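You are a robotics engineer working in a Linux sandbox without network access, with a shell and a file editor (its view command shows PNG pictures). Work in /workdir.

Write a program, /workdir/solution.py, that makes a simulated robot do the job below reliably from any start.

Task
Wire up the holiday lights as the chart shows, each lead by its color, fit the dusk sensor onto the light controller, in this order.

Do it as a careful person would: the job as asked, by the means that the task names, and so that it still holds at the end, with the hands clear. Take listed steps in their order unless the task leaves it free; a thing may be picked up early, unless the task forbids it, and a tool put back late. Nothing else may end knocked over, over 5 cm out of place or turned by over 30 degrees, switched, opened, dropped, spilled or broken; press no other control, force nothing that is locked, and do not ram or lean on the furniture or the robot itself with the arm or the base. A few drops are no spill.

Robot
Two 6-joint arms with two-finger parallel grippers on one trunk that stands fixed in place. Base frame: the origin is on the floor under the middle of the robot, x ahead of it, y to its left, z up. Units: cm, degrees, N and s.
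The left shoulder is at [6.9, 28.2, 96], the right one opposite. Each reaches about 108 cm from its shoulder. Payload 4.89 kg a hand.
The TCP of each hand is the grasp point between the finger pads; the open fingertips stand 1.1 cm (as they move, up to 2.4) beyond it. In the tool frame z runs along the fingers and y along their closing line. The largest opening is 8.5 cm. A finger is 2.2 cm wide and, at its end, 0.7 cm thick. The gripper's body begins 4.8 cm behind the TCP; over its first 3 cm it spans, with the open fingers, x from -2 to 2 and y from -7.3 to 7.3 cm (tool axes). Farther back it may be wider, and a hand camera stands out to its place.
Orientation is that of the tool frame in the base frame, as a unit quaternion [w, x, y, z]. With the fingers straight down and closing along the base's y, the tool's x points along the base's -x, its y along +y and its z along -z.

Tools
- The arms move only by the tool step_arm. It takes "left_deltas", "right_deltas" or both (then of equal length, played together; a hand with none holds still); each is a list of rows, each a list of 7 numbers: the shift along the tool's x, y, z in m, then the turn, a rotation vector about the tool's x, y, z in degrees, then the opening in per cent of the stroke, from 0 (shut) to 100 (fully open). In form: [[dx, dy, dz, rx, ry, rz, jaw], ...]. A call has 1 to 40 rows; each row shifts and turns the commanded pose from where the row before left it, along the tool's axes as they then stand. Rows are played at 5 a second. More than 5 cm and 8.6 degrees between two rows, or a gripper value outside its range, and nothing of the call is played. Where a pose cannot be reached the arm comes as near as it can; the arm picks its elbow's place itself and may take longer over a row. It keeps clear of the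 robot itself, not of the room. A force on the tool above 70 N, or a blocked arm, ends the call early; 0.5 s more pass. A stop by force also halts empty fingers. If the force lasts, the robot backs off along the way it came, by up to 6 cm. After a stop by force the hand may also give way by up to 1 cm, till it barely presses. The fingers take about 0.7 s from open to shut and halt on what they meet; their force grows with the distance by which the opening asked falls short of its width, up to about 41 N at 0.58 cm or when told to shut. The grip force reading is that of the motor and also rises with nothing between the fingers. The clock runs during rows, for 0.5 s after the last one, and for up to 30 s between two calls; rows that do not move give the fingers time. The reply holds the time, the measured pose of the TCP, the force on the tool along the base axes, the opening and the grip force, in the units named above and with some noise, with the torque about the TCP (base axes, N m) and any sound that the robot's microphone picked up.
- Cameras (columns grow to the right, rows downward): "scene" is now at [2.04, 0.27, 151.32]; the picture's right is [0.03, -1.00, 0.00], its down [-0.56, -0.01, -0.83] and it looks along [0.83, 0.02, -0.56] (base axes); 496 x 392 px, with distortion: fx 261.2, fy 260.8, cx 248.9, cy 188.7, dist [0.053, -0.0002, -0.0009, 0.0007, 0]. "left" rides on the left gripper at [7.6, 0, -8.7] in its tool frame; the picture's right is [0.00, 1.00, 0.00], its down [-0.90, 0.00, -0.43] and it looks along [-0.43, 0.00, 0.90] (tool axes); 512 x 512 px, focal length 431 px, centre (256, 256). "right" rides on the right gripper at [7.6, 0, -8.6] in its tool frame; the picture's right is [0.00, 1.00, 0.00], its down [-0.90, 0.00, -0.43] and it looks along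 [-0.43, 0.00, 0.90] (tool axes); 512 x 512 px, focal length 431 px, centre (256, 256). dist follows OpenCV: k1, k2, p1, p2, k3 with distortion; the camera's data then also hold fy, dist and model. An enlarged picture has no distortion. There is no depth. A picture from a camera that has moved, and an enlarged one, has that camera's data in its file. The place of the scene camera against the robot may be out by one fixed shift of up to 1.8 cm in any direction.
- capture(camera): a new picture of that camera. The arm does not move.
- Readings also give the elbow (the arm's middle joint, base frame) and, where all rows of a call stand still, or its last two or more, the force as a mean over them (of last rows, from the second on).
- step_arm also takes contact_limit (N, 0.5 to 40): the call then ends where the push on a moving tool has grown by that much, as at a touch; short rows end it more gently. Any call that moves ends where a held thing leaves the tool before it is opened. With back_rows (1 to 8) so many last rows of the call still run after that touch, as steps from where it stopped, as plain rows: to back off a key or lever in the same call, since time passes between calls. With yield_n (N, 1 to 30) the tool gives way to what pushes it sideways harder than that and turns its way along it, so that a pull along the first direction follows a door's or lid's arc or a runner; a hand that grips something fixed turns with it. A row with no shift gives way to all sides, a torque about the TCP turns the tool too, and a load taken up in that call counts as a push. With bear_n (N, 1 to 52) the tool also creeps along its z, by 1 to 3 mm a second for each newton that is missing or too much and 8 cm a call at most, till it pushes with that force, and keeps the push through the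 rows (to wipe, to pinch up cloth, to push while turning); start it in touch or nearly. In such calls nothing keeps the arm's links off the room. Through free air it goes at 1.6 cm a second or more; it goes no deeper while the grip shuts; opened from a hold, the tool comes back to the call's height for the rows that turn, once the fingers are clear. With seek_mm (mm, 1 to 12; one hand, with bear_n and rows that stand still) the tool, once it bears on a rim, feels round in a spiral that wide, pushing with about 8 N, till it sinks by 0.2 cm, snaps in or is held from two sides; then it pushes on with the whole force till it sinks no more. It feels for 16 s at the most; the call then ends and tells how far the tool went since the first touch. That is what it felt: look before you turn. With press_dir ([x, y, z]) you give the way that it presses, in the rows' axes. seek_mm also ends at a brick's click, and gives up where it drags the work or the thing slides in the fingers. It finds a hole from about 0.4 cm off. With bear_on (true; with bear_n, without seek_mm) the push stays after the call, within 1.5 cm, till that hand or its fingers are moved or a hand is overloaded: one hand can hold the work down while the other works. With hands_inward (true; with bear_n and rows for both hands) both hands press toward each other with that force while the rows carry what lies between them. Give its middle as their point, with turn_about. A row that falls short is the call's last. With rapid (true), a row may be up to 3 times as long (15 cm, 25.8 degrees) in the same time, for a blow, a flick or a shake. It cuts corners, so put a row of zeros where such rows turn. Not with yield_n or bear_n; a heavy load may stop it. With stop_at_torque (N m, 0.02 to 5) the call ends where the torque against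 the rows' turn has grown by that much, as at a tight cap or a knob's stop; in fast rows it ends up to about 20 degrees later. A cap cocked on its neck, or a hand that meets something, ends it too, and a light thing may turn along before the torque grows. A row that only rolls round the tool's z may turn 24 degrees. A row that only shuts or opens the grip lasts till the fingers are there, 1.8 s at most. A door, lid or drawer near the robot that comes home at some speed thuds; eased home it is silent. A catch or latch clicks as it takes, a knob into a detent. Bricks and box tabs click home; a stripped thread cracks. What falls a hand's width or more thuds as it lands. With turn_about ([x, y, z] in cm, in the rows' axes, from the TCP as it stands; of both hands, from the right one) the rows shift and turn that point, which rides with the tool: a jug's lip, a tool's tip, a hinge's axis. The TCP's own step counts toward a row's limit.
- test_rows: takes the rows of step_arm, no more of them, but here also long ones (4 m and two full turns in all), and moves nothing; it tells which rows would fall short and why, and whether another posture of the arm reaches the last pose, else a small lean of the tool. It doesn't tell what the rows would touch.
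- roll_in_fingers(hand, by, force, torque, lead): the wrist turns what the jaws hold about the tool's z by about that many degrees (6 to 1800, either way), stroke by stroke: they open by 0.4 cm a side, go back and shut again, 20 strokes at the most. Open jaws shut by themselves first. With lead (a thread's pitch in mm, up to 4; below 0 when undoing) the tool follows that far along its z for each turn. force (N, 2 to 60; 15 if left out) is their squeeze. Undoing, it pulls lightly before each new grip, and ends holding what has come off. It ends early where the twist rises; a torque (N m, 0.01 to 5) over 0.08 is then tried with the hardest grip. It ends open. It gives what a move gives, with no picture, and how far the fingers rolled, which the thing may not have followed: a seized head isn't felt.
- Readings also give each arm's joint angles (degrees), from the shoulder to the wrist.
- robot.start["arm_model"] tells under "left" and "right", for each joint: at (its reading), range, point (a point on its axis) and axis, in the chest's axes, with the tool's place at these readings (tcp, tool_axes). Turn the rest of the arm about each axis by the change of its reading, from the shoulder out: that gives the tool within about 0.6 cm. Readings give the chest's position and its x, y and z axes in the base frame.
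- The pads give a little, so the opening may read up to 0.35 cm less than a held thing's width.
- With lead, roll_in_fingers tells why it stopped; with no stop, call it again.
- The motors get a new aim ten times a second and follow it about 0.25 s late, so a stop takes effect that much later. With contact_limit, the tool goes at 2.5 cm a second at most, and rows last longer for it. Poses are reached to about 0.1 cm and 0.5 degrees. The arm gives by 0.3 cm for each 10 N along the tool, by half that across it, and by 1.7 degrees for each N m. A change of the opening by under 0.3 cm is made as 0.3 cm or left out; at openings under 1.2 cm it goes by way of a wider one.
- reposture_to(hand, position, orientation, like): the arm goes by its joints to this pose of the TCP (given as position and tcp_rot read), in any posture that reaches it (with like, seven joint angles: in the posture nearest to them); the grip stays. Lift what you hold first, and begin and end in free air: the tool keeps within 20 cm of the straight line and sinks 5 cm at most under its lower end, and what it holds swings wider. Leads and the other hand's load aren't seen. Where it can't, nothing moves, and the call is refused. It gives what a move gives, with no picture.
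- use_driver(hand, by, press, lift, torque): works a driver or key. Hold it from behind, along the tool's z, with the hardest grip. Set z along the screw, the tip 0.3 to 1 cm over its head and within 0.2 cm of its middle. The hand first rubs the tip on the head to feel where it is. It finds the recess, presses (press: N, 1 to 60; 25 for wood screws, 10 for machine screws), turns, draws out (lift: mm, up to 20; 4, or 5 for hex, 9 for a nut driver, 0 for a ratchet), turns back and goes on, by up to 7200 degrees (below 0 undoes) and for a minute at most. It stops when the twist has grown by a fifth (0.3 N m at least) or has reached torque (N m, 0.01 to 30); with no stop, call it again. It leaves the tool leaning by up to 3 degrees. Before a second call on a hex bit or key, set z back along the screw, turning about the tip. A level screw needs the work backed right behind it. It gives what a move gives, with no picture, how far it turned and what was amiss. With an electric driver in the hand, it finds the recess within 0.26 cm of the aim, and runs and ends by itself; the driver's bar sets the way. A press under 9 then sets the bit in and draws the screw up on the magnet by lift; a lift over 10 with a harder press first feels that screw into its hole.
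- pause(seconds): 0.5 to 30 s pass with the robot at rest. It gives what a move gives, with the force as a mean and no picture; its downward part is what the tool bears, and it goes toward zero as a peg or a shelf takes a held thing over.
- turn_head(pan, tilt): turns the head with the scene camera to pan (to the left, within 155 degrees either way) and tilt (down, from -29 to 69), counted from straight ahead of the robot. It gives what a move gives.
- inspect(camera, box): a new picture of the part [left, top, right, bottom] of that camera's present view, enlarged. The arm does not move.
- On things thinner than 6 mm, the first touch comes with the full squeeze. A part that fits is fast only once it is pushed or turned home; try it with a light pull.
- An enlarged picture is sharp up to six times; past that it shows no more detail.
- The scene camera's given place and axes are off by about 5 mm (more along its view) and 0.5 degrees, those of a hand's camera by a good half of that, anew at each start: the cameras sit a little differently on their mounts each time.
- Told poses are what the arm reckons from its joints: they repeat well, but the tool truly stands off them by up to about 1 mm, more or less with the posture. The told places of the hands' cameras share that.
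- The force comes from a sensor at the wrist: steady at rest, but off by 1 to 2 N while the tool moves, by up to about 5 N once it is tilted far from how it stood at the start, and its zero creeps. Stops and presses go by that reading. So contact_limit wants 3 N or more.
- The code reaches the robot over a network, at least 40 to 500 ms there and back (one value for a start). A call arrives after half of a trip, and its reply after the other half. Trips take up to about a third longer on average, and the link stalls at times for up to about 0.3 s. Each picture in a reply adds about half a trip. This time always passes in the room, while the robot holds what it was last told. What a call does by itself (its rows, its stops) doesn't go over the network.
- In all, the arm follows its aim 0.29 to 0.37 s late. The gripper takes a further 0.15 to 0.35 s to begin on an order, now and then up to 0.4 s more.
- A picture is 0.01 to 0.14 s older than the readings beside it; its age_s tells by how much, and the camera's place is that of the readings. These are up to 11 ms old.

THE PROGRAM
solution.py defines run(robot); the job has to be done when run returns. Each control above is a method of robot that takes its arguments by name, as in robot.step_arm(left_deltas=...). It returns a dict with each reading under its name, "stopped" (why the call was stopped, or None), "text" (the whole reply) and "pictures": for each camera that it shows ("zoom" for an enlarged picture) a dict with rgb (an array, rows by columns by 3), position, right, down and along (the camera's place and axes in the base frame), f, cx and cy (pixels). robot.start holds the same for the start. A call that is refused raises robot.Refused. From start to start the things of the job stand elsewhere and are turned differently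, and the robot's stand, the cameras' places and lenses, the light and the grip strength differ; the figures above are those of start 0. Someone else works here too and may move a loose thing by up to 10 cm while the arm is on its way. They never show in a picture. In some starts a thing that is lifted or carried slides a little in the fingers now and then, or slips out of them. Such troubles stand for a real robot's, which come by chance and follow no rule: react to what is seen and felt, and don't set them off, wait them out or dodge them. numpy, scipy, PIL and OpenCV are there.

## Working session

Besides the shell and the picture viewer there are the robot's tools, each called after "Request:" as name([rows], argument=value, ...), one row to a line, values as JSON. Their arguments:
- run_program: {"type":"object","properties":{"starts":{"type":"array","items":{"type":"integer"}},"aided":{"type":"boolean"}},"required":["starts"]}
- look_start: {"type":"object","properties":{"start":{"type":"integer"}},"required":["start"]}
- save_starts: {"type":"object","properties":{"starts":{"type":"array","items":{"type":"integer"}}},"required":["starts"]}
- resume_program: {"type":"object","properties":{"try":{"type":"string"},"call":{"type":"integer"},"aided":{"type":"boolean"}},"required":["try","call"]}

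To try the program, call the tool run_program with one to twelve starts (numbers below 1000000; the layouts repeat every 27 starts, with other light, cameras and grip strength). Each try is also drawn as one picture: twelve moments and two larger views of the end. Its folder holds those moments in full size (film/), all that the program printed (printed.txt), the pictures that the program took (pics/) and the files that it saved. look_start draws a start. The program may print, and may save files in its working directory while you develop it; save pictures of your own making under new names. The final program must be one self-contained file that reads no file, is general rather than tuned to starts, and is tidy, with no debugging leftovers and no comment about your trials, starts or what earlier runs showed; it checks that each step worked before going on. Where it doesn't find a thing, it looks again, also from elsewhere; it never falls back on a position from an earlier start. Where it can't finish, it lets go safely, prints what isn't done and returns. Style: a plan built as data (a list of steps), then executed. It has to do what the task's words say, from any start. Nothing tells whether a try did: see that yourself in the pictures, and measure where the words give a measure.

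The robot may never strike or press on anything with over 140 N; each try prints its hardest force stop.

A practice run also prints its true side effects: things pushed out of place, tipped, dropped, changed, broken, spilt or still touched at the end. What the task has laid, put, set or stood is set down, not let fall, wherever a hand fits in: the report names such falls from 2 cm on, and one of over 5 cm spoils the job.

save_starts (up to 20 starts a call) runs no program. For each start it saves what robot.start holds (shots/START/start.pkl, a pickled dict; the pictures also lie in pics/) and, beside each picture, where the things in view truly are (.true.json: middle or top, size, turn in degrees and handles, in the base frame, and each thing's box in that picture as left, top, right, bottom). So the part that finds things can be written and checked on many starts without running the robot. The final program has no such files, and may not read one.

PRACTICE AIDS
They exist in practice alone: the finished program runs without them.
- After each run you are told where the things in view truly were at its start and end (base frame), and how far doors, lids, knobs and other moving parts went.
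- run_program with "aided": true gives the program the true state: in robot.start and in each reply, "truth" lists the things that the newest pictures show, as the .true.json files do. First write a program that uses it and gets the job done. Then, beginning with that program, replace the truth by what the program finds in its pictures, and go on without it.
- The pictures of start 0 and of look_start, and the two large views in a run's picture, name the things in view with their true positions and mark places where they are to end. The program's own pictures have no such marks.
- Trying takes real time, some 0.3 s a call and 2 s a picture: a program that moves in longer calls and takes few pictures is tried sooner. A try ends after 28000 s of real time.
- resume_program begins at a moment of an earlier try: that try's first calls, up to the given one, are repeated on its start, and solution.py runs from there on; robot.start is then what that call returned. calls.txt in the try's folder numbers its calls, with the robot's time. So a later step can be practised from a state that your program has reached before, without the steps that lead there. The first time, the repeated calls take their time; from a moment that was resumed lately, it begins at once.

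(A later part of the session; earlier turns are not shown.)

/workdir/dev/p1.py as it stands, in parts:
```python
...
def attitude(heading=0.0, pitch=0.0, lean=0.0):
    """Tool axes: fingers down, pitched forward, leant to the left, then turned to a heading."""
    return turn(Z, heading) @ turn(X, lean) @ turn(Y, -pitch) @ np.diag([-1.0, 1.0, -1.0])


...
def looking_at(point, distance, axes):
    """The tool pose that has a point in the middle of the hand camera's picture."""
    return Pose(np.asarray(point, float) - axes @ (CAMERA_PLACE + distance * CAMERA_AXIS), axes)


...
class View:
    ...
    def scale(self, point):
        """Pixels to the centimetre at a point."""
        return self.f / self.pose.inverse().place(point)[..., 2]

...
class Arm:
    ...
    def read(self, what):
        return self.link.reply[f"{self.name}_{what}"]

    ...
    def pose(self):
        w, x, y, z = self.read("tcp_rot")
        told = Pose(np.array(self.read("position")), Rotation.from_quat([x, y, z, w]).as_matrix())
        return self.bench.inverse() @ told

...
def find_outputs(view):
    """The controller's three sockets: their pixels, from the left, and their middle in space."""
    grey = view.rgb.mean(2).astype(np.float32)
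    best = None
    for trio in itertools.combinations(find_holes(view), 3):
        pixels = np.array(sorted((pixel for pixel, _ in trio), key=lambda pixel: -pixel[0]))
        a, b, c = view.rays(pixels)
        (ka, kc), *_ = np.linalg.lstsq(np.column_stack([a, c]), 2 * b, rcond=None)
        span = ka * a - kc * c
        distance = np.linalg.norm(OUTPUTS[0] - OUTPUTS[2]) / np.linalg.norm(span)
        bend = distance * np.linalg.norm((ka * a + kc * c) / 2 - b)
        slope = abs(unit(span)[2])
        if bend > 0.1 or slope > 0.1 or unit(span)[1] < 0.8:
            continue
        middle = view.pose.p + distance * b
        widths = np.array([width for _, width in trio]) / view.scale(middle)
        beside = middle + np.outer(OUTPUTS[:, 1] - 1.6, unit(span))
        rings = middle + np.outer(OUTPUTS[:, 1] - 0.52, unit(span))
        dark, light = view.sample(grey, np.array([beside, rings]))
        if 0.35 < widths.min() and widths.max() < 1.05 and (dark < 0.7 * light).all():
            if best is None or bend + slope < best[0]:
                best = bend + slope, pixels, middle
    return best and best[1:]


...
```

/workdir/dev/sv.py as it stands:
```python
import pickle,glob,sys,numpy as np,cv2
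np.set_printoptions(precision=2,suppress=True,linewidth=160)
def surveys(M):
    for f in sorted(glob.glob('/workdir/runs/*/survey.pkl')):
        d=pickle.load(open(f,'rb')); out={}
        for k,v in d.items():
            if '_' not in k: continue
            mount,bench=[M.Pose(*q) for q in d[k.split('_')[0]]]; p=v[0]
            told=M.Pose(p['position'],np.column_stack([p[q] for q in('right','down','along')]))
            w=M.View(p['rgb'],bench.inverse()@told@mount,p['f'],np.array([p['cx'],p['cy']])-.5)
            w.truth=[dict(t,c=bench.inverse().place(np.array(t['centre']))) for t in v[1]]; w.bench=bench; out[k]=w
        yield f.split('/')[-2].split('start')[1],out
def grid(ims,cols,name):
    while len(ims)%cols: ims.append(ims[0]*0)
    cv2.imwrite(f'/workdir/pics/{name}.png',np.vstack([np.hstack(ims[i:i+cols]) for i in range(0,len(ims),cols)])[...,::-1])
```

View /workdir/pics/b.png

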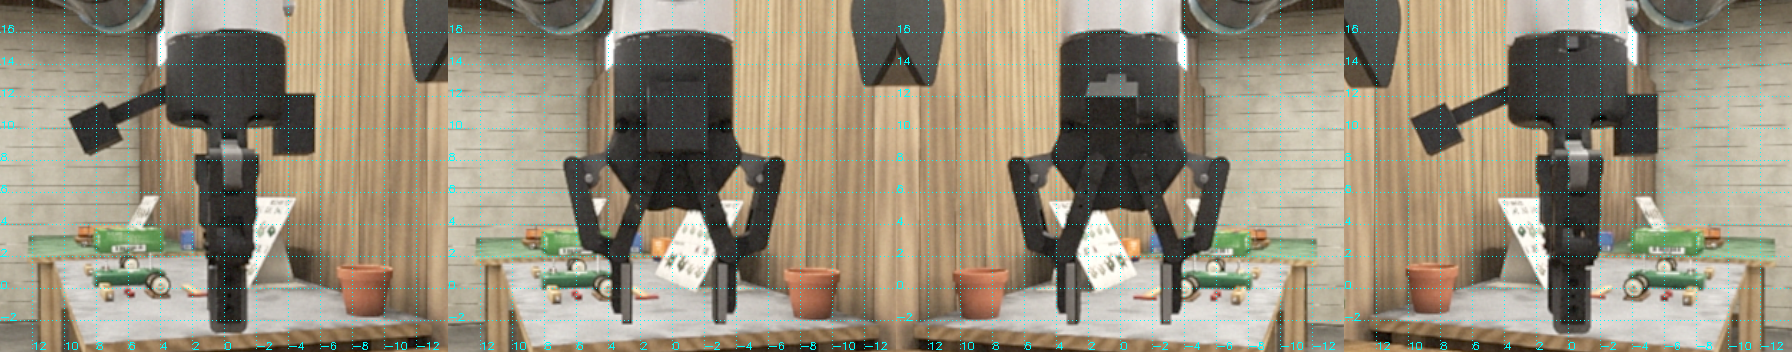

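```bash
cd /workdir; python -c "import cv2,scipy,numpy;print(cv2.__version__,hasattr(cv2,'approxPolyN'),scipy.__version__,numpy.__version__)"; mkdir -p src; cat > src/a_base.py <<'E'
"""Wire the holiday lights as the chart shows, then fit the dusk sensor.

Each hand camera is first calibrated on the controller's sockets. From then on all places are in
the bench frame: the origin lies on the table under the middle socket, x points into the sockets,
y to the left and z up. Units are cm, degrees and N.
"""
import itertools
from dataclasses import dataclass, field, replace
from functools import cached_property

import cv2
import numpy as np
from scipy.optimize import least_squares
from scipy.spatial import cKDTree
from scipy.spatial.transform import Rotation
from scipy.special import expit

X, Y, Z = np.eye(3)

# The hand, in the tool frame.
STROKE = 8.5
CAMERA_PLACE = np.array([7.6, 0.0, -8.7])
CAMERA_AXIS = np.array([-0.43, 0.0, 0.903])

# The controller.
SOCKET_HEIGHT = 3.8
OUTPUTS = np.array([[0.0, y, SOCKET_HEIGHT] for y in (6.0, 0.0, -6.0)])
POST_SEAT = np.array([7.0, -7.0, 7.2])
POST_LENGTH = 1.2

# The leads. A plug's frame lies in the middle of its body, with x along the pin.
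LEAD_COLOURS = ("red", "white", "black")
LEAD_LENGTH = 37.0
PLUG_HALF = np.array([1.4, 0.7, 0.7])
PIN_LENGTH = 1.0

# The dusk sensor. Its frame lies in the middle of its blue body, with z through the dome.
SENSOR_RADIUS = 1.7
SENSOR_HALF = 1.2

# The lights, by the colour that they and their pictures on the chart have.
LIGHTS = {"tree": "green", "star": "yellow", "cane": "red"}


class Setback(Exception):
    """An attempt came to nothing; its step may be tried afresh."""


# ---------------------------------------------------------------------------------------- geometry

def unit(v):
    return v / np.linalg.norm(v, axis=-1, keepdims=True)


def turn(axis, degrees=1.0):
    return Rotation.from_rotvec(np.radians(degrees) * np.asarray(axis, float)).as_matrix()


def bearing(v):
    return np.degrees(np.arctan2(v[1], v[0]))


def attitude(heading=0.0, pitch=0.0, lean=0.0):
    """Tool axes: fingers down, pitched forward, leant to the left, then turned to a heading."""
    return turn(Z, heading) @ turn(X, lean) @ turn(Y, -pitch) @ np.diag([-1.0, 1.0, -1.0])


def corners(half):
    return np.array(list(itertools.product((-1, 1), repeat=3))) * half


def ring(radius, level, count=16):
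    angles = np.linspace(0, 2 * np.pi, count, endpoint=False)
    return np.column_stack([radius * np.cos(angles), radius * np.sin(angles), np.full(count, level)])


def lattice(xs, ys, zs):
    """Points at all combinations of the coordinates, one of which is a single value."""
    return np.stack(np.meshgrid(xs, ys, zs, indexing="ij"), -1).squeeze().astype(float)


@dataclass
class Pose:
    p: np.ndarray = field(default_factory=lambda: np.zeros(3))
    R: np.ndarray = field(default_factory=lambda: np.eye(3))

    def __post_init__(self):
        self.p = np.asarray(self.p, float)

    def __matmul__(self, other):
        return Pose(self.place(other.p), self.R @ other.R)

    def place(self, points):
        return np.asarray(points) @ self.R.T + self.p

    def local(self, points):
        return (np.asarray(points) - self.p) @ self.R

    def inverse(self):
        return Pose(-self.R.T @ self.p, self.R.T)

    def shifted(self, by):
        return Pose(self.p + by, self.R)

    def backed(self, distance):
        return self.shifted(-distance * self.R[:, 2])

    def way_to(self, other, stride, swing=8.0):
        """Evenly spaced poses that lead to another pose, that one included."""
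        shift = other.p - self.p
        twist = Rotation.from_matrix(self.R.T @ other.R).as_rotvec(degrees=True)
        count = int(max(np.linalg.norm(shift) / stride, np.linalg.norm(twist) / swing)) + 1
        return [Pose(self.p + shift * k / count, self.R @ turn(twist, k / count)) for k in range(1, count + 1)]


@dataclass
class Box:
    pose: Pose
    half: np.ndarray

    @classmethod
    def between(cls, low, high):
        return cls(Pose(np.add(low, high) / 2), np.subtract(high, low) / 2)

    def corners(self, margin=0.0):
        return self.pose.place(corners(np.add(self.half, margin)))

    def distance(self, points):
        beyond = np.abs(self.pose.local(points)) - self.half
        return np.linalg.norm(np.maximum(beyond, 0), axis=-1) + np.minimum(beyond.max(-1), 0)


def looking_at(point, distance, axes):
    """The tool pose that has a point in the middle of the hand camera's picture."""
    return Pose(point - axes @ (CAMERA_PLACE + distance * CAMERA_AXIS), axes)


def fingertip(opening):
    """How far the fingertips stand beyond the TCP: they swing on links."""
    return 1.1 + 0.925 * (np.sqrt(5.715 ** 2 - (opening / 2 - 0.5) ** 2) - 4.31)


def hand_spheres(opening):
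    """The hand as spheres (x, y, z, radius) in the tool frame."""
    y, tip = opening / 2, fingertip(opening)
    quarter = [(0.8, y + 0.35, tip - 0.33, 0.35), (0.45, y + 0.7, tip - 1.3, 0.7), (0.45, y + 0.7, tip - 2.3, 0.7),
               (0.45, y + 0.7, tip - 3.3, 0.7), (0.9, y + 0.8, -2.3, 1.0), (0.55, y + 2.7, -3.1, 0.85),
               (0.55, y / 2 + 4.4, -5.3, 0.9), (0.55, 6.1, -7.5, 0.85), (0, 2.3, -4.2, 1.9), (0, 1.8, -6.3, 1.95),
               (0, 2.6, -8.3, 1.95), (0, 2.0, -10.5, 1.9), (2.2, 1.0, -11.3, 1.5)]
    mirrored = [(a * x, b * y, z, r) for x, y, z, r in quarter for a in (-1, 1) for b in (-1, 1)]
    barrel = [(0, 0, z, 3.9) for z in np.arange(-13.5, -28, -2.25)]
    connector = [(-4.6, y, z, 0.9) for y in (-0.8, 0.8) for z in (-8.9, -10.9)]
    camera = [(8.1, 0, -9.8, 1.95), (5.3, 0, -11.2, 0.9)]
    return np.array(mirrored + barrel + connector + camera)


E
cat > src/b_vision.py <<'E'
# ------------------------------------------------------------------------------------------ vision

def disc(size):
    size = int(size) // 2 * 2 + 1
    return cv2.getStructuringElement(cv2.MORPH_ELLIPSE, (size, size))


def tints(rgb):
    """Redness, blueness and lightness of each pixel, as logarithms."""
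    r, g, b = np.moveaxis(np.log(cv2.GaussianBlur(rgb.astype(np.float32), (0, 0), 0.7) + 4), -1, 0)
    return np.dstack([r - g, b - g, g])


@dataclass
class View:
    """A picture with its camera's pose, the tint of the wood in it, and what blocks the sight."""
    rgb: np.ndarray
    pose: Pose
    f: float
    centre: np.ndarray
    wood: np.ndarray = None
    fingers: tuple = ()
    solids: tuple = ()
    edge: float = -np.inf

    def project(self, points):
        local = self.pose.local(points)
        return self.centre + self.f * local[..., :2] / np.maximum(local[..., 2:], 0.5)

    def rays(self, pixels):
        flat = (np.asarray(pixels, float) - self.centre) / self.f
        return unit(np.concatenate([flat, np.ones_like(flat[..., :1])], -1)) @ self.pose.R.T

    def on_plane(self, pixels, normal, level):
        rays = self.rays(pixels)
        return self.pose.p + rays * ((level - self.pose.p @ normal) / (rays @ normal))[..., None]

    def scale(self, point):
        """Pixels to the centimetre at a point."""
        return self.f / max(self.pose.local(point)[2], 0.5)

    def sample(self, image, points):
        """An image's values where points in space appear; zero outside the picture."""
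        pixels = self.project(points).astype(np.float32)
        values = cv2.remap(image.astype(np.float32), pixels.reshape(len(pixels), -1, 2), None, cv2.INTER_LINEAR)
        return values.reshape(pixels.shape[:-1] + image.shape[2:])

    def cover(self, shapes):
        """The pixels that convex shapes, given by their corners, take up."""
        mask = np.zeros(self.rgb.shape[:2], np.uint8)
        for points in shapes:
            if self.pose.local(points)[:, 2].max() > 0.5:
                cv2.fillConvexPoly(mask, cv2.convexHull(self.project(points).round().astype(np.int32)), 1)
        return mask > 0

    @cached_property
    def unhidden(self):
        return ~self.cover(self.fingers)

    @cached_property
    def table(self):
        """The pixels that show the table top or what lies loose on it."""
        pixels = np.dstack(np.indices(self.rgb.shape[:2])[::-1])
        return (self.on_plane(pixels, Z, 0)[..., 0] > self.edge) & self.unhidden & ~self.cover(self.solids)

    @cached_property
    def colours(self):
        """A mask for each colour, judged against the wood."""
        red, blue, light = np.moveaxis(tints(self.rgb) - self.wood, -1, 0)
        wood = (np.abs(red) < 0.2) & (np.abs(blue) < 0.17)
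        around = [cv2.GaussianBlur((wood * v).astype(np.float32), (0, 0), 14) for v in (light, 1)]
        light = light - around[0] / (around[1] + 0.003)
        masks = {"red": red > 0.5, "blue": (blue > 0.75) & (red < -0.45),
                 "green": (red < -0.55) & (blue < 0.25), "yellow": (blue < -0.22) & (red < 0.05)}
        plain = ~(masks["red"] | masks["blue"] | masks["green"])
        masks["white"] = plain & (blue > 0.25) & (red < 0.0) & (light > -0.2)
        masks["black"] = plain & (blue - 0.35 * light > 0.4) & (red < 0.1) & (light <= -0.2)
        masks["wood"] = wood
        return masks


def find_holes(view):
    """Small dark spots with a light rim all round: the pixel and the width in pixels of each."""
    blue = cv2.GaussianBlur(view.rgb[..., 2].astype(np.float32), (0, 0), 0.6)
    light = cv2.morphologyEx(blue, cv2.MORPH_CLOSE, disc(21))
    holes = []
    for share in (0.55, 0.7):
        dark = (blue < share * light).astype(np.uint8)
        count, labels, stats, _ = cv2.connectedComponentsWithStats(dark, connectivity=4)
        for k in range(1, count):
            left, top, width, height, area = stats[k]
            if not (6 <= area <= 350 and area > 0.4 * width * height and max(width, height) < 3 * min(width, height)):
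                continue
            if min(left, top) < 4 or left + width + 4 > blue.shape[1] or top + height + 4 > blue.shape[0]:
                continue
            window = np.s_[top - 4:top + height + 4, left - 4:left + width + 4]
            spot = (labels[window] == k).astype(np.uint8)
            grown = cv2.dilate(spot, disc(3)) > 0
            rim = blue[window][(cv2.dilate(spot, disc(5)) > 0) & ~grown]
            level = np.median(rim)
            if level < 70 or rim.min() < 0.5 * level or blue[window][grown].min() > 0.55 * level:
                continue
            weight = np.clip(0.85 * level - blue[window], 0, None) * grown
            rows, columns = np.mgrid[window]
            pixel = np.array([(weight * columns).sum(), (weight * rows).sum()]) / weight.sum()
            if all(np.linalg.norm(pixel - other) > 3 for other, _ in holes):
                holes.append((pixel, max(width, height)))
    return holes


def find_outputs(view):
    """The controller's three sockets: their pixels, from the left, and their middle in space."""
    grey = view.rgb.mean(2)
    best = None
    for trio in itertools.combinations(find_holes(view), 3):
        pixels = np.array(sorted((pixel for pixel, _ in trio), key=lambda pixel: -pixel[0]))
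        a, b, c = view.rays(pixels)
        ka, kc = np.linalg.lstsq(np.column_stack([a, c]), 2 * b, rcond=None)[0]
        along = unit(ka * a - kc * c)
        distance = np.linalg.norm(OUTPUTS[0] - OUTPUTS[2]) / np.linalg.norm(ka * a - kc * c)
        bend = distance * np.linalg.norm((ka * a + kc * c) / 2 - b)
        if bend > 0.1 or abs(along[2]) > 0.1 or along[1] < 0.8:
            continue
        middle = view.pose.p + distance * b
        widths = np.array([width for _, width in trio]) / view.scale(middle)
        rims, beside = (view.sample(grey, middle + np.outer(OUTPUTS[:, 1] - off, along)) for off in (0.52, 1.6))
        if 0.35 < widths.min() and widths.max() < 1.05 and (beside < 0.7 * rims).all():
            if best is None or bend + abs(along[2]) < best[0]:
                best = bend + abs(along[2]), pixels, middle
    return best and best[1:]


def fit_calibration(sightings):
    """The camera's seat on the hand and the bench's pose, from several sightings of the outputs."""
    def unpack(v):
        return Pose(v[:3], turn(v[3:6])), Pose(v[6:9], turn(Z, v[9]))

    def misfit(v):
        mount, bench = unpack(v)
        errors = [replace(view, pose=view.pose @ mount).project(bench.place(OUTPUTS)) - pixels
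                  for view, pixels, _ in sightings]
        return np.concatenate([np.ravel(errors), v[:6]])

    fit = least_squares(misfit, np.r_[np.zeros(6), sightings[-1][2] - OUTPUTS[1], 0.0], loss="soft_l1")
    if np.abs(fit.fun[:-6]).max() > 2.5:
        raise Setback("the sightings of the controller disagree")
    return unpack(fit.x)


def find_lights(view):
    """The socket of each light in view, told apart by the colour of the stem above it."""
    found = {}
    for pixel, width in find_holes(view):
        socket = view.on_plane(pixel, X, 0)
        if abs(socket[2] - SOCKET_HEIGHT) > 0.7 or not 0.3 < width / view.scale(socket) < 1.1:
            continue
        face = view.sample(view.rgb.min(2), socket + ring(2.2, 0)[:, ::-1])
        stem = lattice(6.5, socket[1] + np.arange(-3.2, 3.2, 0.1), np.arange(7, 9, 0.1))
        shares = {name: view.sample(view.colours[colour], stem).mean() for name, colour in LIGHTS.items()}
        name = max(shares, key=shares.get)
        if face.min() > 90 and shares[name] > 0.03:
            found[name] = socket
    return found


def find_edge(view):
    """The x of the table's near edge."""
    xs = np.arange(-5, -45, -0.2)
    wood = view.sample(view.colours["wood"], lattice(xs, view.pose.p[1] + np.arange(-12, 12, 0.2), 0)).mean(1)
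    return xs[np.argmax(np.append(wood[:-1], 0) < 0.2)]


def find_sheet(view):
    """The chart's corners as pixels: top left, top right, bottom right, bottom left."""
    _, blue, light = np.moveaxis(tints(view.rgb) - view.wood, -1, 0)
    paper = ((blue > 0.3) & (light > 0.05) & view.unhidden & ~view.cover(view.solids)).astype(np.uint8)
    outlines, _ = cv2.findContours(cv2.morphologyEx(paper, cv2.MORPH_OPEN, disc(3)), cv2.RETR_EXTERNAL,
                                   cv2.CHAIN_APPROX_SIMPLE)
    outline = max(outlines, key=cv2.contourArea, default=None)
    if outline is None or cv2.contourArea(outline) < 15000:
        raise Setback("the chart is not in view")
    quad = cv2.approxPolyN(outline.astype(np.float32), 4).reshape(4, 2)
    if cv2.contourArea(outline) < 0.9 * cv2.contourArea(quad):
        raise Setback("the chart is partly hidden")
    offsets = quad - quad.mean(0)
    return quad[np.argsort(np.arctan2(offsets[:, 1], offsets[:, 0]) % (2 * np.pi))]


E
cat > /tmp/t.py <<'E'
import sys; sys.path.insert(0,'/workdir/dev')
from sv import *
import types; M=types.ModuleType('M'); sys.modules['M']=M; exec(open('src/a_base.py').read()+open('src/b_vision.py').read(),M.__dict__)
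from M import *
ims=[];ms=[]
sol=[Box.between((0,-10,0),(10,10,6))]+[Box.between((0,y-4,0),(9,y+4,7)) for y in(-23,20.5,33.5)]
for s,d in surveys(M):
    wood={h:np.median(d[k].sample(tints(d[k].rgb),lattice(np.arange(-18,-2),d[k].pose.p[1]+np.arange(-12,12),0)),(0,1)) for h,k in(('left','left_over12'),('right','right_over-12'))}
    L={};E=[]
    for k,v in d.items():
        v.wood=wood[k.split('_')[0]]; v.solids=[b.corners(.3) for b in sol]
        if 'over' in k: L.update({n:round(p[1],1) for n,p in find_lights(v).items()}); E.append(find_edge(v))
    v=d['left_chart']; q=find_sheet(v)
    mod=np.array([[0,21,29.7],[0,-21,29.7],[0,-21,0],[0,21,0]])
    r=least_squares(lambda x:(v.project(Pose(x[:3],turn(Z,x[3])@turn(Y,x[4])).place(mod))-q).ravel(),[25,0,0,0,30.])
    print(s,{k:float(x) for k,x in L.items()},np.array(E),r.x,abs(r.fun).max().round(1))
    ims.append(cv2.warpPerspective(v.rgb,cv2.getPerspectiveTransform(q,np.float32([[0,0],[420,0],[420,297],[0,297]])),(420,297)))
    for k in ('right_over-12',):
        v=d[k]; im=v.rgb//2
        for n,c in dict(red=(255,0,0),white=(255,255,255),black=(0,255,255),blue=(0,0,255),green=(0,255,0),yellow=(255,255,0)).items(): im[v.colours[n]]=c
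        ms.append(im[::-1,::-1][60:,40:-40])
grid(ims[:4],4,'a'); grid(ms[2:10],4,'b')
E
python /tmp/t.py
```

```text
4.12.0 True 1.16.1 2.3.5
13 {'cane': 20.5, 'tree': 33.5, 'star': -23.0} [-25.8 -25.8 -25.8 -25.6] [24.98 -8.56  0.66 11.36 28.95] 1.2
6 {'cane': 20.5, 'tree': 33.5, 'star': -23.0} [-25.6 -25.8 -25.6 -25.8] [20.75 -4.85  0.28 -1.97 28.54] 5.2
11 {'cane': 20.5, 'tree': 33.5, 'star': -23.1} [-25.8 -25.8 -25.6 -25.6] [22.07 -3.46  0.68 12.57 29.22] 1.3
12 {'cane': 20.5, 'tree': 33.5, 'star': -23.1} [-25.6 -25.6 -25.6 -25.6] [ 22.74  -9.66   0.57 -13.86  28.77] 1.1Traceback (most recent call last):
  File "/tmp/t.py", line 13, in <module>
    v=d['left_chart']; q=find_sheet(v)
                         ~~~~~~~~~~^^^
  File "<string>", line 340, in find_sheet
M.Setback: the chart is partly hidden
```

View /workdir/pics/a.png

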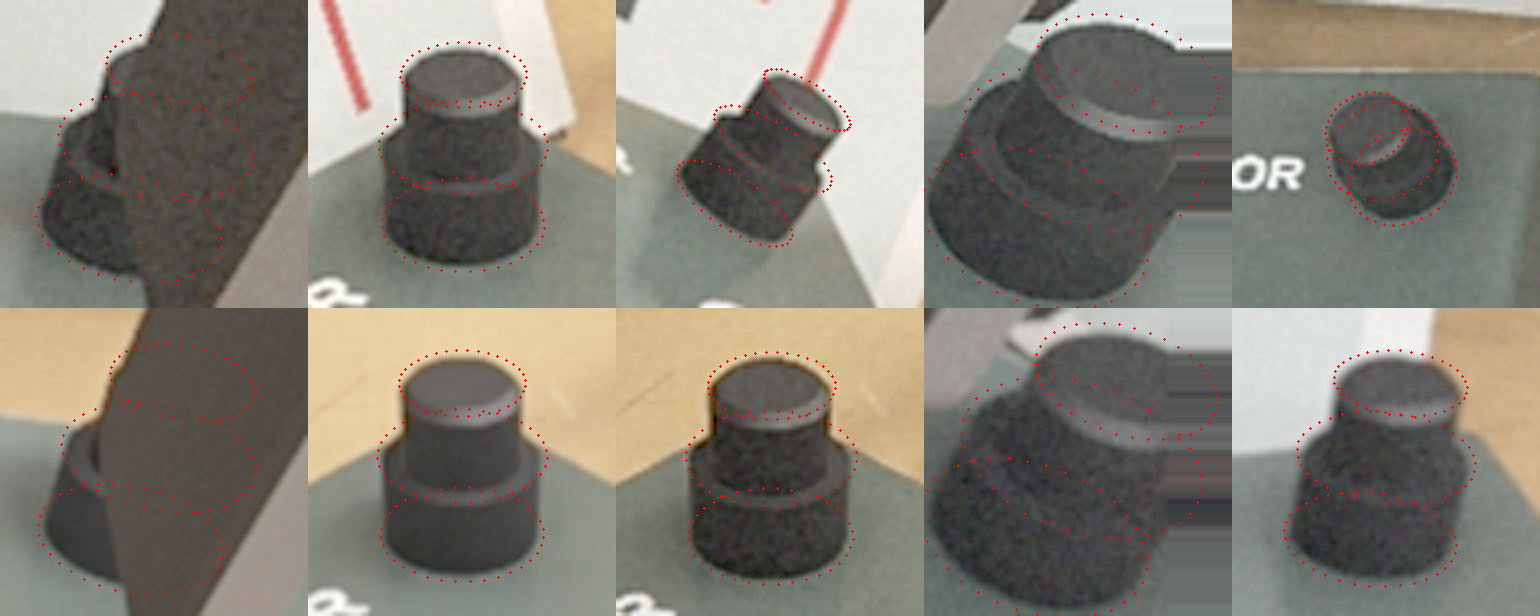

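View /workdir/pics/b.png

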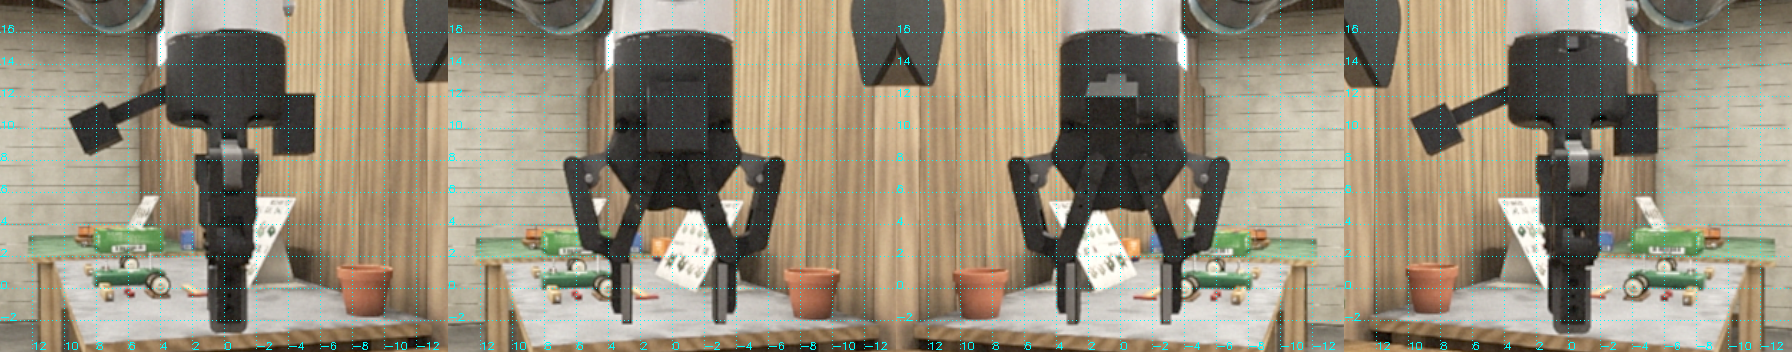

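```bash
cd /workdir && ls && ls src dev runs && cat src/a_base.py
```

```text
dev
montage.py
pics
runs
shots
solution.py
src
start0
dev:
e1.py
e2.py
e3.py
e4.py
e5.py
geo.py
lib0.py
lib1.py
mont.py
p1.py
sv.py

runs:
002_start1
004_start0
005_start0
006_start0
007_start11
007_start13
007_start18
007_start25
007_start5
007_start6
008_start13
008_start6
009_start11
009_start12
009_start14
009_start16
009_start18
009_start19
009_start2
009_start20
009_start22
009_start23
009_start25
009_start9
010_start9
011_start9

src:
a_base.py
b_vision.py
"""Wire the holiday lights as the chart shows, then fit the dusk sensor.

Each hand camera is first calibrated on the controller's sockets. From then on all places are in
the bench frame: the origin lies on the table under the middle socket, x points into the sockets,
y to the left and z up. Units are cm, degrees and N.
"""
import itertools
from dataclasses import dataclass, field, replace
from functools import cached_property

import cv2
import numpy as np
from scipy.optimize import least_squares
from scipy.spatial import cKDTree
from scipy.spatial.transform import Rotation
from scipy.special import expit

X, Y, Z = np.eye(3)

# The hand, in the tool frame.
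STROKE = 8.5
CAMERA_PLACE = np.array([7.6, 0.0, -8.7])
CAMERA_AXIS = np.array([-0.43, 0.0, 0.903])

# The controller.
SOCKET_HEIGHT = 3.8
OUTPUTS = np.array([[0.0, y, SOCKET_HEIGHT] for y in (6.0, 0.0, -6.0)])
POST_SEAT = np.array([7.0, -7.0, 7.2])
POST_LENGTH = 1.2

# The leads. A plug's frame lies in the middle of its body, with x along the pin.
LEAD_COLOURS = ("red", "white", "black")
LEAD_LENGTH = 37.0
PLUG_HALF = np.array([1.4, 0.7, 0.7])
PIN_LENGTH = 1.0

# The dusk sensor. Its frame lies in the middle of its blue body, with z through the dome.
SENSOR_RADIUS = 1.7
SENSOR_HALF = 1.2

# The lights, by the colour that they and their pictures on the chart have.
LIGHTS = {"tree": "green", "star": "yellow", "cane": "red"}


class Setback(Exception):
    """An attempt came to nothing; its step may be tried afresh."""


# ---------------------------------------------------------------------------------------- geometry

def unit(v):
    return v / np.linalg.norm(v, axis=-1, keepdims=True)


def turn(axis, degrees=1.0):
    return Rotation.from_rotvec(np.radians(degrees) * np.asarray(axis, float)).as_matrix()


def bearing(v):
    return np.degrees(np.arctan2(v[1], v[0]))


def attitude(heading=0.0, pitch=0.0, lean=0.0):
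    """Tool axes: fingers down, pitched forward, leant to the left, then turned to a heading."""
    return turn(Z, heading) @ turn(X, lean) @ turn(Y, -pitch) @ np.diag([-1.0, 1.0, -1.0])


def corners(half):
    return np.array(list(itertools.product((-1, 1), repeat=3))) * half


def ring(radius, level, count=16):
    angles = np.linspace(0, 2 * np.pi, count, endpoint=False)
    return np.column_stack([radius * np.cos(angles), radius * np.sin(angles), np.full(count, level)])


def lattice(xs, ys, zs):
    """Points at all combinations of the coordinates, one of which is a single value."""
    return np.stack(np.meshgrid(xs, ys, zs, indexing="ij"), -1).squeeze().astype(float)


@dataclass
class Pose:
    p: np.ndarray = field(default_factory=lambda: np.zeros(3))
    R: np.ndarray = field(default_factory=lambda: np.eye(3))

    def __post_init__(self):
        self.p = np.asarray(self.p, float)

    def __matmul__(self, other):
        return Pose(self.place(other.p), self.R @ other.R)

    def place(self, points):
        return np.asarray(points) @ self.R.T + self.p

    def local(self, points):
        return (np.asarray(points) - self.p) @ self.R

    def inverse(self):
        return Pose(-self.R.T @ self.p, self.R.T)

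    def shifted(self, by):
        return Pose(self.p + by, self.R)

    def backed(self, distance):
        return self.shifted(-distance * self.R[:, 2])

    def way_to(self, other, stride, swing=8.0):
        """Evenly spaced poses that lead to another pose, that one included."""
        shift = other.p - self.p
        twist = Rotation.from_matrix(self.R.T @ other.R).as_rotvec(degrees=True)
        count = int(max(np.linalg.norm(shift) / stride, np.linalg.norm(twist) / swing)) + 1
        return [Pose(self.p + shift * k / count, self.R @ turn(twist, k / count)) for k in range(1, count + 1)]


@dataclass
class Box:
    pose: Pose
    half: np.ndarray

    @classmethod
    def between(cls, low, high):
        return cls(Pose(np.add(low, high) / 2), np.subtract(high, low) / 2)

    def corners(self, margin=0.0):
        return self.pose.place(corners(np.add(self.half, margin)))

    def distance(self, points):
        beyond = np.abs(self.pose.local(points)) - self.half
        return np.linalg.norm(np.maximum(beyond, 0), axis=-1) + np.minimum(beyond.max(-1), 0)


def looking_at(point, distance, axes):
    """The tool pose that has a point in the middle of the hand camera's picture."""
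    return Pose(point - axes @ (CAMERA_PLACE + distance * CAMERA_AXIS), axes)


def fingertip(opening):
    """How far the fingertips stand beyond the TCP: they swing on links."""
    return 1.1 + 0.925 * (np.sqrt(5.715 ** 2 - (opening / 2 - 0.5) ** 2) - 4.31)


def hand_spheres(opening):
    """The hand as spheres (x, y, z, radius) in the tool frame."""
    y, tip = opening / 2, fingertip(opening)
    quarter = [(0.8, y + 0.35, tip - 0.33, 0.35), (0.45, y + 0.7, tip - 1.3, 0.7), (0.45, y + 0.7, tip - 2.3, 0.7),
               (0.45, y + 0.7, tip - 3.3, 0.7), (0.9, y + 0.8, -2.3, 1.0), (0.55, y + 2.7, -3.1, 0.85),
               (0.55, y / 2 + 4.4, -5.3, 0.9), (0.55, 6.1, -7.5, 0.85), (0, 2.3, -4.2, 1.9), (0, 1.8, -6.3, 1.95),
               (0, 2.6, -8.3, 1.95), (0, 2.0, -10.5, 1.9), (2.2, 1.0, -11.3, 1.5)]
    mirrored = [(a * x, b * y, z, r) for x, y, z, r in quarter for a in (-1, 1) for b in (-1, 1)]
    barrel = [(0, 0, z, 3.9) for z in np.arange(-13.5, -28, -2.25)]
    connector = [(-4.6, y, z, 0.9) for y in (-0.8, 0.8) for z in (-8.9, -10.9)]
    camera = [(8.1, 0, -9.8, 1.95), (5.3, 0, -11.2, 0.9)]
    return np.array(mirrored + barrel + connector + camera)
```

```bash
cd /workdir && cat src/b_vision.py && cat /tmp/t.py
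```

```text
# ------------------------------------------------------------------------------------------ vision

def disc(size):
    size = int(size) // 2 * 2 + 1
    return cv2.getStructuringElement(cv2.MORPH_ELLIPSE, (size, size))


def tints(rgb):
    """Redness, blueness and lightness of each pixel, as logarithms."""
    r, g, b = np.moveaxis(np.log(cv2.GaussianBlur(rgb.astype(np.float32), (0, 0), 0.7) + 4), -1, 0)
    return np.dstack([r - g, b - g, g])


@dataclass
class View:
    """A picture with its camera's pose, the tint of the wood in it, and what blocks the sight."""
    rgb: np.ndarray
    pose: Pose
    f: float
    centre: np.ndarray
    wood: np.ndarray = None
    fingers: tuple = ()
    solids: tuple = ()
    edge: float = -np.inf

    def project(self, points):
        local = self.pose.local(points)
        return self.centre + self.f * local[..., :2] / np.maximum(local[..., 2:], 0.5)

    def rays(self, pixels):
        flat = (np.asarray(pixels, float) - self.centre) / self.f
        return unit(np.concatenate([flat, np.ones_like(flat[..., :1])], -1)) @ self.pose.R.T

    def on_plane(self, pixels, normal, level):
        rays = self.rays(pixels)
        return self.pose.p + rays * ((level - self.pose.p @ normal) / (rays @ normal))[..., None]

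    def scale(self, point):
        """Pixels to the centimetre at a point."""
        return self.f / max(self.pose.local(point)[2], 0.5)

    def sample(self, image, points):
        """An image's values where points in space appear; zero outside the picture."""
        pixels = self.project(points).astype(np.float32)
        values = cv2.remap(image.astype(np.float32), pixels.reshape(len(pixels), -1, 2), None, cv2.INTER_LINEAR)
        return values.reshape(pixels.shape[:-1] + image.shape[2:])

    def cover(self, shapes):
        """The pixels that convex shapes, given by their corners, take up."""
        mask = np.zeros(self.rgb.shape[:2], np.uint8)
        for points in shapes:
            if self.pose.local(points)[:, 2].max() > 0.5:
                cv2.fillConvexPoly(mask, cv2.convexHull(self.project(points).round().astype(np.int32)), 1)
        return mask > 0

    @cached_property
    def unhidden(self):
        return ~self.cover(self.fingers)

    @cached_property
    def table(self):
        """The pixels that show the table top or what lies loose on it."""
        pixels = np.dstack(np.indices(self.rgb.shape[:2])[::-1])
        return (self.on_plane(pixels, Z, 0)[..., 0] > self.edge) & self.unhidden & ~self.cover(self.solids)

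    @cached_property
    def colours(self):
        """A mask for each colour, judged against the wood."""
        red, blue, light = np.moveaxis(tints(self.rgb) - self.wood, -1, 0)
        wood = (np.abs(red) < 0.2) & (np.abs(blue) < 0.17)
        around = [cv2.GaussianBlur((wood * v).astype(np.float32), (0, 0), 14) for v in (light, 1)]
        light = light - around[0] / (around[1] + 0.003)
        masks = {"red": red > 0.5, "blue": (blue > 0.75) & (red < -0.45),
                 "green": (red < -0.55) & (blue < 0.25), "yellow": (blue < -0.22) & (red < 0.05)}
        plain = ~(masks["red"] | masks["blue"] | masks["green"])
        masks["white"] = plain & (blue > 0.25) & (red < 0.0) & (light > -0.2)
        masks["black"] = plain & (blue - 0.35 * light > 0.4) & (red < 0.1) & (light <= -0.2)
        masks["wood"] = wood
        return masks


def find_holes(view):
    """Small dark spots with a light rim all round: the pixel and the width in pixels of each."""
    blue = cv2.GaussianBlur(view.rgb[..., 2].astype(np.float32), (0, 0), 0.6)
    light = cv2.morphologyEx(blue, cv2.MORPH_CLOSE, disc(21))
    holes = []
    for share in (0.55, 0.7):
        dark = (blue < share * light).astype(np.uint8)
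        count, labels, stats, _ = cv2.connectedComponentsWithStats(dark, connectivity=4)
        for k in range(1, count):
            left, top, width, height, area = stats[k]
            if not (6 <= area <= 350 and area > 0.4 * width * height and max(width, height) < 3 * min(width, height)):
                continue
            if min(left, top) < 4 or left + width + 4 > blue.shape[1] or top + height + 4 > blue.shape[0]:
                continue
            window = np.s_[top - 4:top + height + 4, left - 4:left + width + 4]
            spot = (labels[window] == k).astype(np.uint8)
            grown = cv2.dilate(spot, disc(3)) > 0
            rim = blue[window][(cv2.dilate(spot, disc(5)) > 0) & ~grown]
            level = np.median(rim)
            if level < 70 or rim.min() < 0.5 * level or blue[window][grown].min() > 0.55 * level:
                continue
            weight = np.clip(0.85 * level - blue[window], 0, None) * grown
            rows, columns = np.mgrid[window]
            pixel = np.array([(weight * columns).sum(), (weight * rows).sum()]) / weight.sum()
            if all(np.linalg.norm(pixel - other) > 3 for other, _ in holes):
                holes.append((pixel, max(width, height)))
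    return holes


def find_outputs(view):
    """The controller's three sockets: their pixels, from the left, and their middle in space."""
    grey = view.rgb.mean(2)
    best = None
    for trio in itertools.combinations(find_holes(view), 3):
        pixels = np.array(sorted((pixel for pixel, _ in trio), key=lambda pixel: -pixel[0]))
        a, b, c = view.rays(pixels)
        ka, kc = np.linalg.lstsq(np.column_stack([a, c]), 2 * b, rcond=None)[0]
        along = unit(ka * a - kc * c)
        distance = np.linalg.norm(OUTPUTS[0] - OUTPUTS[2]) / np.linalg.norm(ka * a - kc * c)
        bend = distance * np.linalg.norm((ka * a + kc * c) / 2 - b)
        if bend > 0.1 or abs(along[2]) > 0.1 or along[1] < 0.8:
            continue
        middle = view.pose.p + distance * b
        widths = np.array([width for _, width in trio]) / view.scale(middle)
        rims, beside = (view.sample(grey, middle + np.outer(OUTPUTS[:, 1] - off, along)) for off in (0.52, 1.6))
        if 0.35 < widths.min() and widths.max() < 1.05 and (beside < 0.7 * rims).all():
            if best is None or bend + abs(along[2]) < best[0]:
                best = bend + abs(along[2]), pixels, middle
    return best and best[1:]


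def fit_calibration(sightings):
    """The camera's seat on the hand and the bench's pose, from several sightings of the outputs."""
    def unpack(v):
        return Pose(v[:3], turn(v[3:6])), Pose(v[6:9], turn(Z, v[9]))

    def misfit(v):
        mount, bench = unpack(v)
        errors = [replace(view, pose=view.pose @ mount).project(bench.place(OUTPUTS)) - pixels
                  for view, pixels, _ in sightings]
        return np.concatenate([np.ravel(errors), v[:6]])

    fit = least_squares(misfit, np.r_[np.zeros(6), sightings[-1][2] - OUTPUTS[1], 0.0], loss="soft_l1")
    if np.abs(fit.fun[:-6]).max() > 2.5:
        raise Setback("the sightings of the controller disagree")
    return unpack(fit.x)


def find_lights(view):
    """The socket of each light in view, told apart by the colour of the stem above it."""
    found = {}
    for pixel, width in find_holes(view):
        socket = view.on_plane(pixel, X, 0)
        if abs(socket[2] - SOCKET_HEIGHT) > 0.7 or not 0.3 < width / view.scale(socket) < 1.1:
            continue
        face = view.sample(view.rgb.min(2), socket + ring(2.2, 0)[:, ::-1])
        stem = lattice(6.5, socket[1] + np.arange(-3.2, 3.2, 0.1), np.arange(7, 9, 0.1))
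        shares = {name: view.sample(view.colours[colour], stem).mean() for name, colour in LIGHTS.items()}
        name = max(shares, key=shares.get)
        if face.min() > 90 and shares[name] > 0.03:
            found[name] = socket
    return found


def find_edge(view):
    """The x of the table's near edge."""
    xs = np.arange(-5, -45, -0.2)
    wood = view.sample(view.colours["wood"], lattice(xs, view.pose.p[1] + np.arange(-12, 12, 0.2), 0)).mean(1)
    return xs[np.argmax(np.append(wood[:-1], 0) < 0.2)]


def find_sheet(view):
    """The chart's corners as pixels: top left, top right, bottom right, bottom left."""
    _, blue, light = np.moveaxis(tints(view.rgb) - view.wood, -1, 0)
    paper = ((blue > 0.3) & (light > 0.05) & view.unhidden & ~view.cover(view.solids)).astype(np.uint8)
    outlines, _ = cv2.findContours(cv2.morphologyEx(paper, cv2.MORPH_OPEN, disc(3)), cv2.RETR_EXTERNAL,
                                   cv2.CHAIN_APPROX_SIMPLE)
    outline = max(outlines, key=cv2.contourArea, default=None)
    if outline is None or cv2.contourArea(outline) < 15000:
        raise Setback("the chart is not in view")
    quad = cv2.approxPolyN(outline.astype(np.float32), 4).reshape(4, 2)
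    if cv2.contourArea(outline) < 0.9 * cv2.contourArea(quad):
        raise Setback("the chart is partly hidden")
    offsets = quad - quad.mean(0)
    return quad[np.argsort(np.arctan2(offsets[:, 1], offsets[:, 0]) % (2 * np.pi))]


import sys; sys.path.insert(0,'/workdir/dev')
from sv import *
import types; M=types.ModuleType('M'); sys.modules['M']=M; exec(open('src/a_base.py').read()+open('src/b_vision.py').read(),M.__dict__)
from M import *
ims=[];ms=[]
sol=[Box.between((0,-10,0),(10,10,6))]+[Box.between((0,y-4,0),(9,y+4,7)) for y in(-23,20.5,33.5)]
for s,d in surveys(M):
    wood={h:np.median(d[k].sample(tints(d[k].rgb),lattice(np.arange(-18,-2),d[k].pose.p[1]+np.arange(-12,12),0)),(0,1)) for h,k in(('left','left_over12'),('right','right_over-12'))}
    L={};E=[]
    for k,v in d.items():
        v.wood=wood[k.split('_')[0]]; v.solids=[b.corners(.3) for b in sol]
        if 'over' in k: L.update({n:round(p[1],1) for n,p in find_lights(v).items()}); E.append(find_edge(v))
    v=d['left_chart']; q=find_sheet(v)
    mod=np.array([[0,21,29.7],[0,-21,29.7],[0,-21,0],[0,21,0]])
    r=least_squares(lambda x:(v.project(Pose(x[:3],turn(Z,x[3])@turn(Y,x[4])).place(mod))-q).ravel(),[25,0,0,0,30.])
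    print(s,{k:float(x) for k,x in L.items()},np.array(E),r.x,abs(r.fun).max().round(1))
    ims.append(cv2.warpPerspective(v.rgb,cv2.getPerspectiveTransform(q,np.float32([[0,0],[420,0],[420,297],[0,297]])),(420,297)))
    for k in ('right_over-12',):
        v=d[k]; im=v.rgb//2
        for n,c in dict(red=(255,0,0),white=(255,255,255),black=(0,255,255),blue=(0,0,255),green=(0,255,0),yellow=(255,255,0)).items(): im[v.colours[n]]=c
        ms.append(im[::-1,::-1][60:,40:-40])
grid(ims[:4],4,'a'); grid(ms[2:10],4,'b')
```

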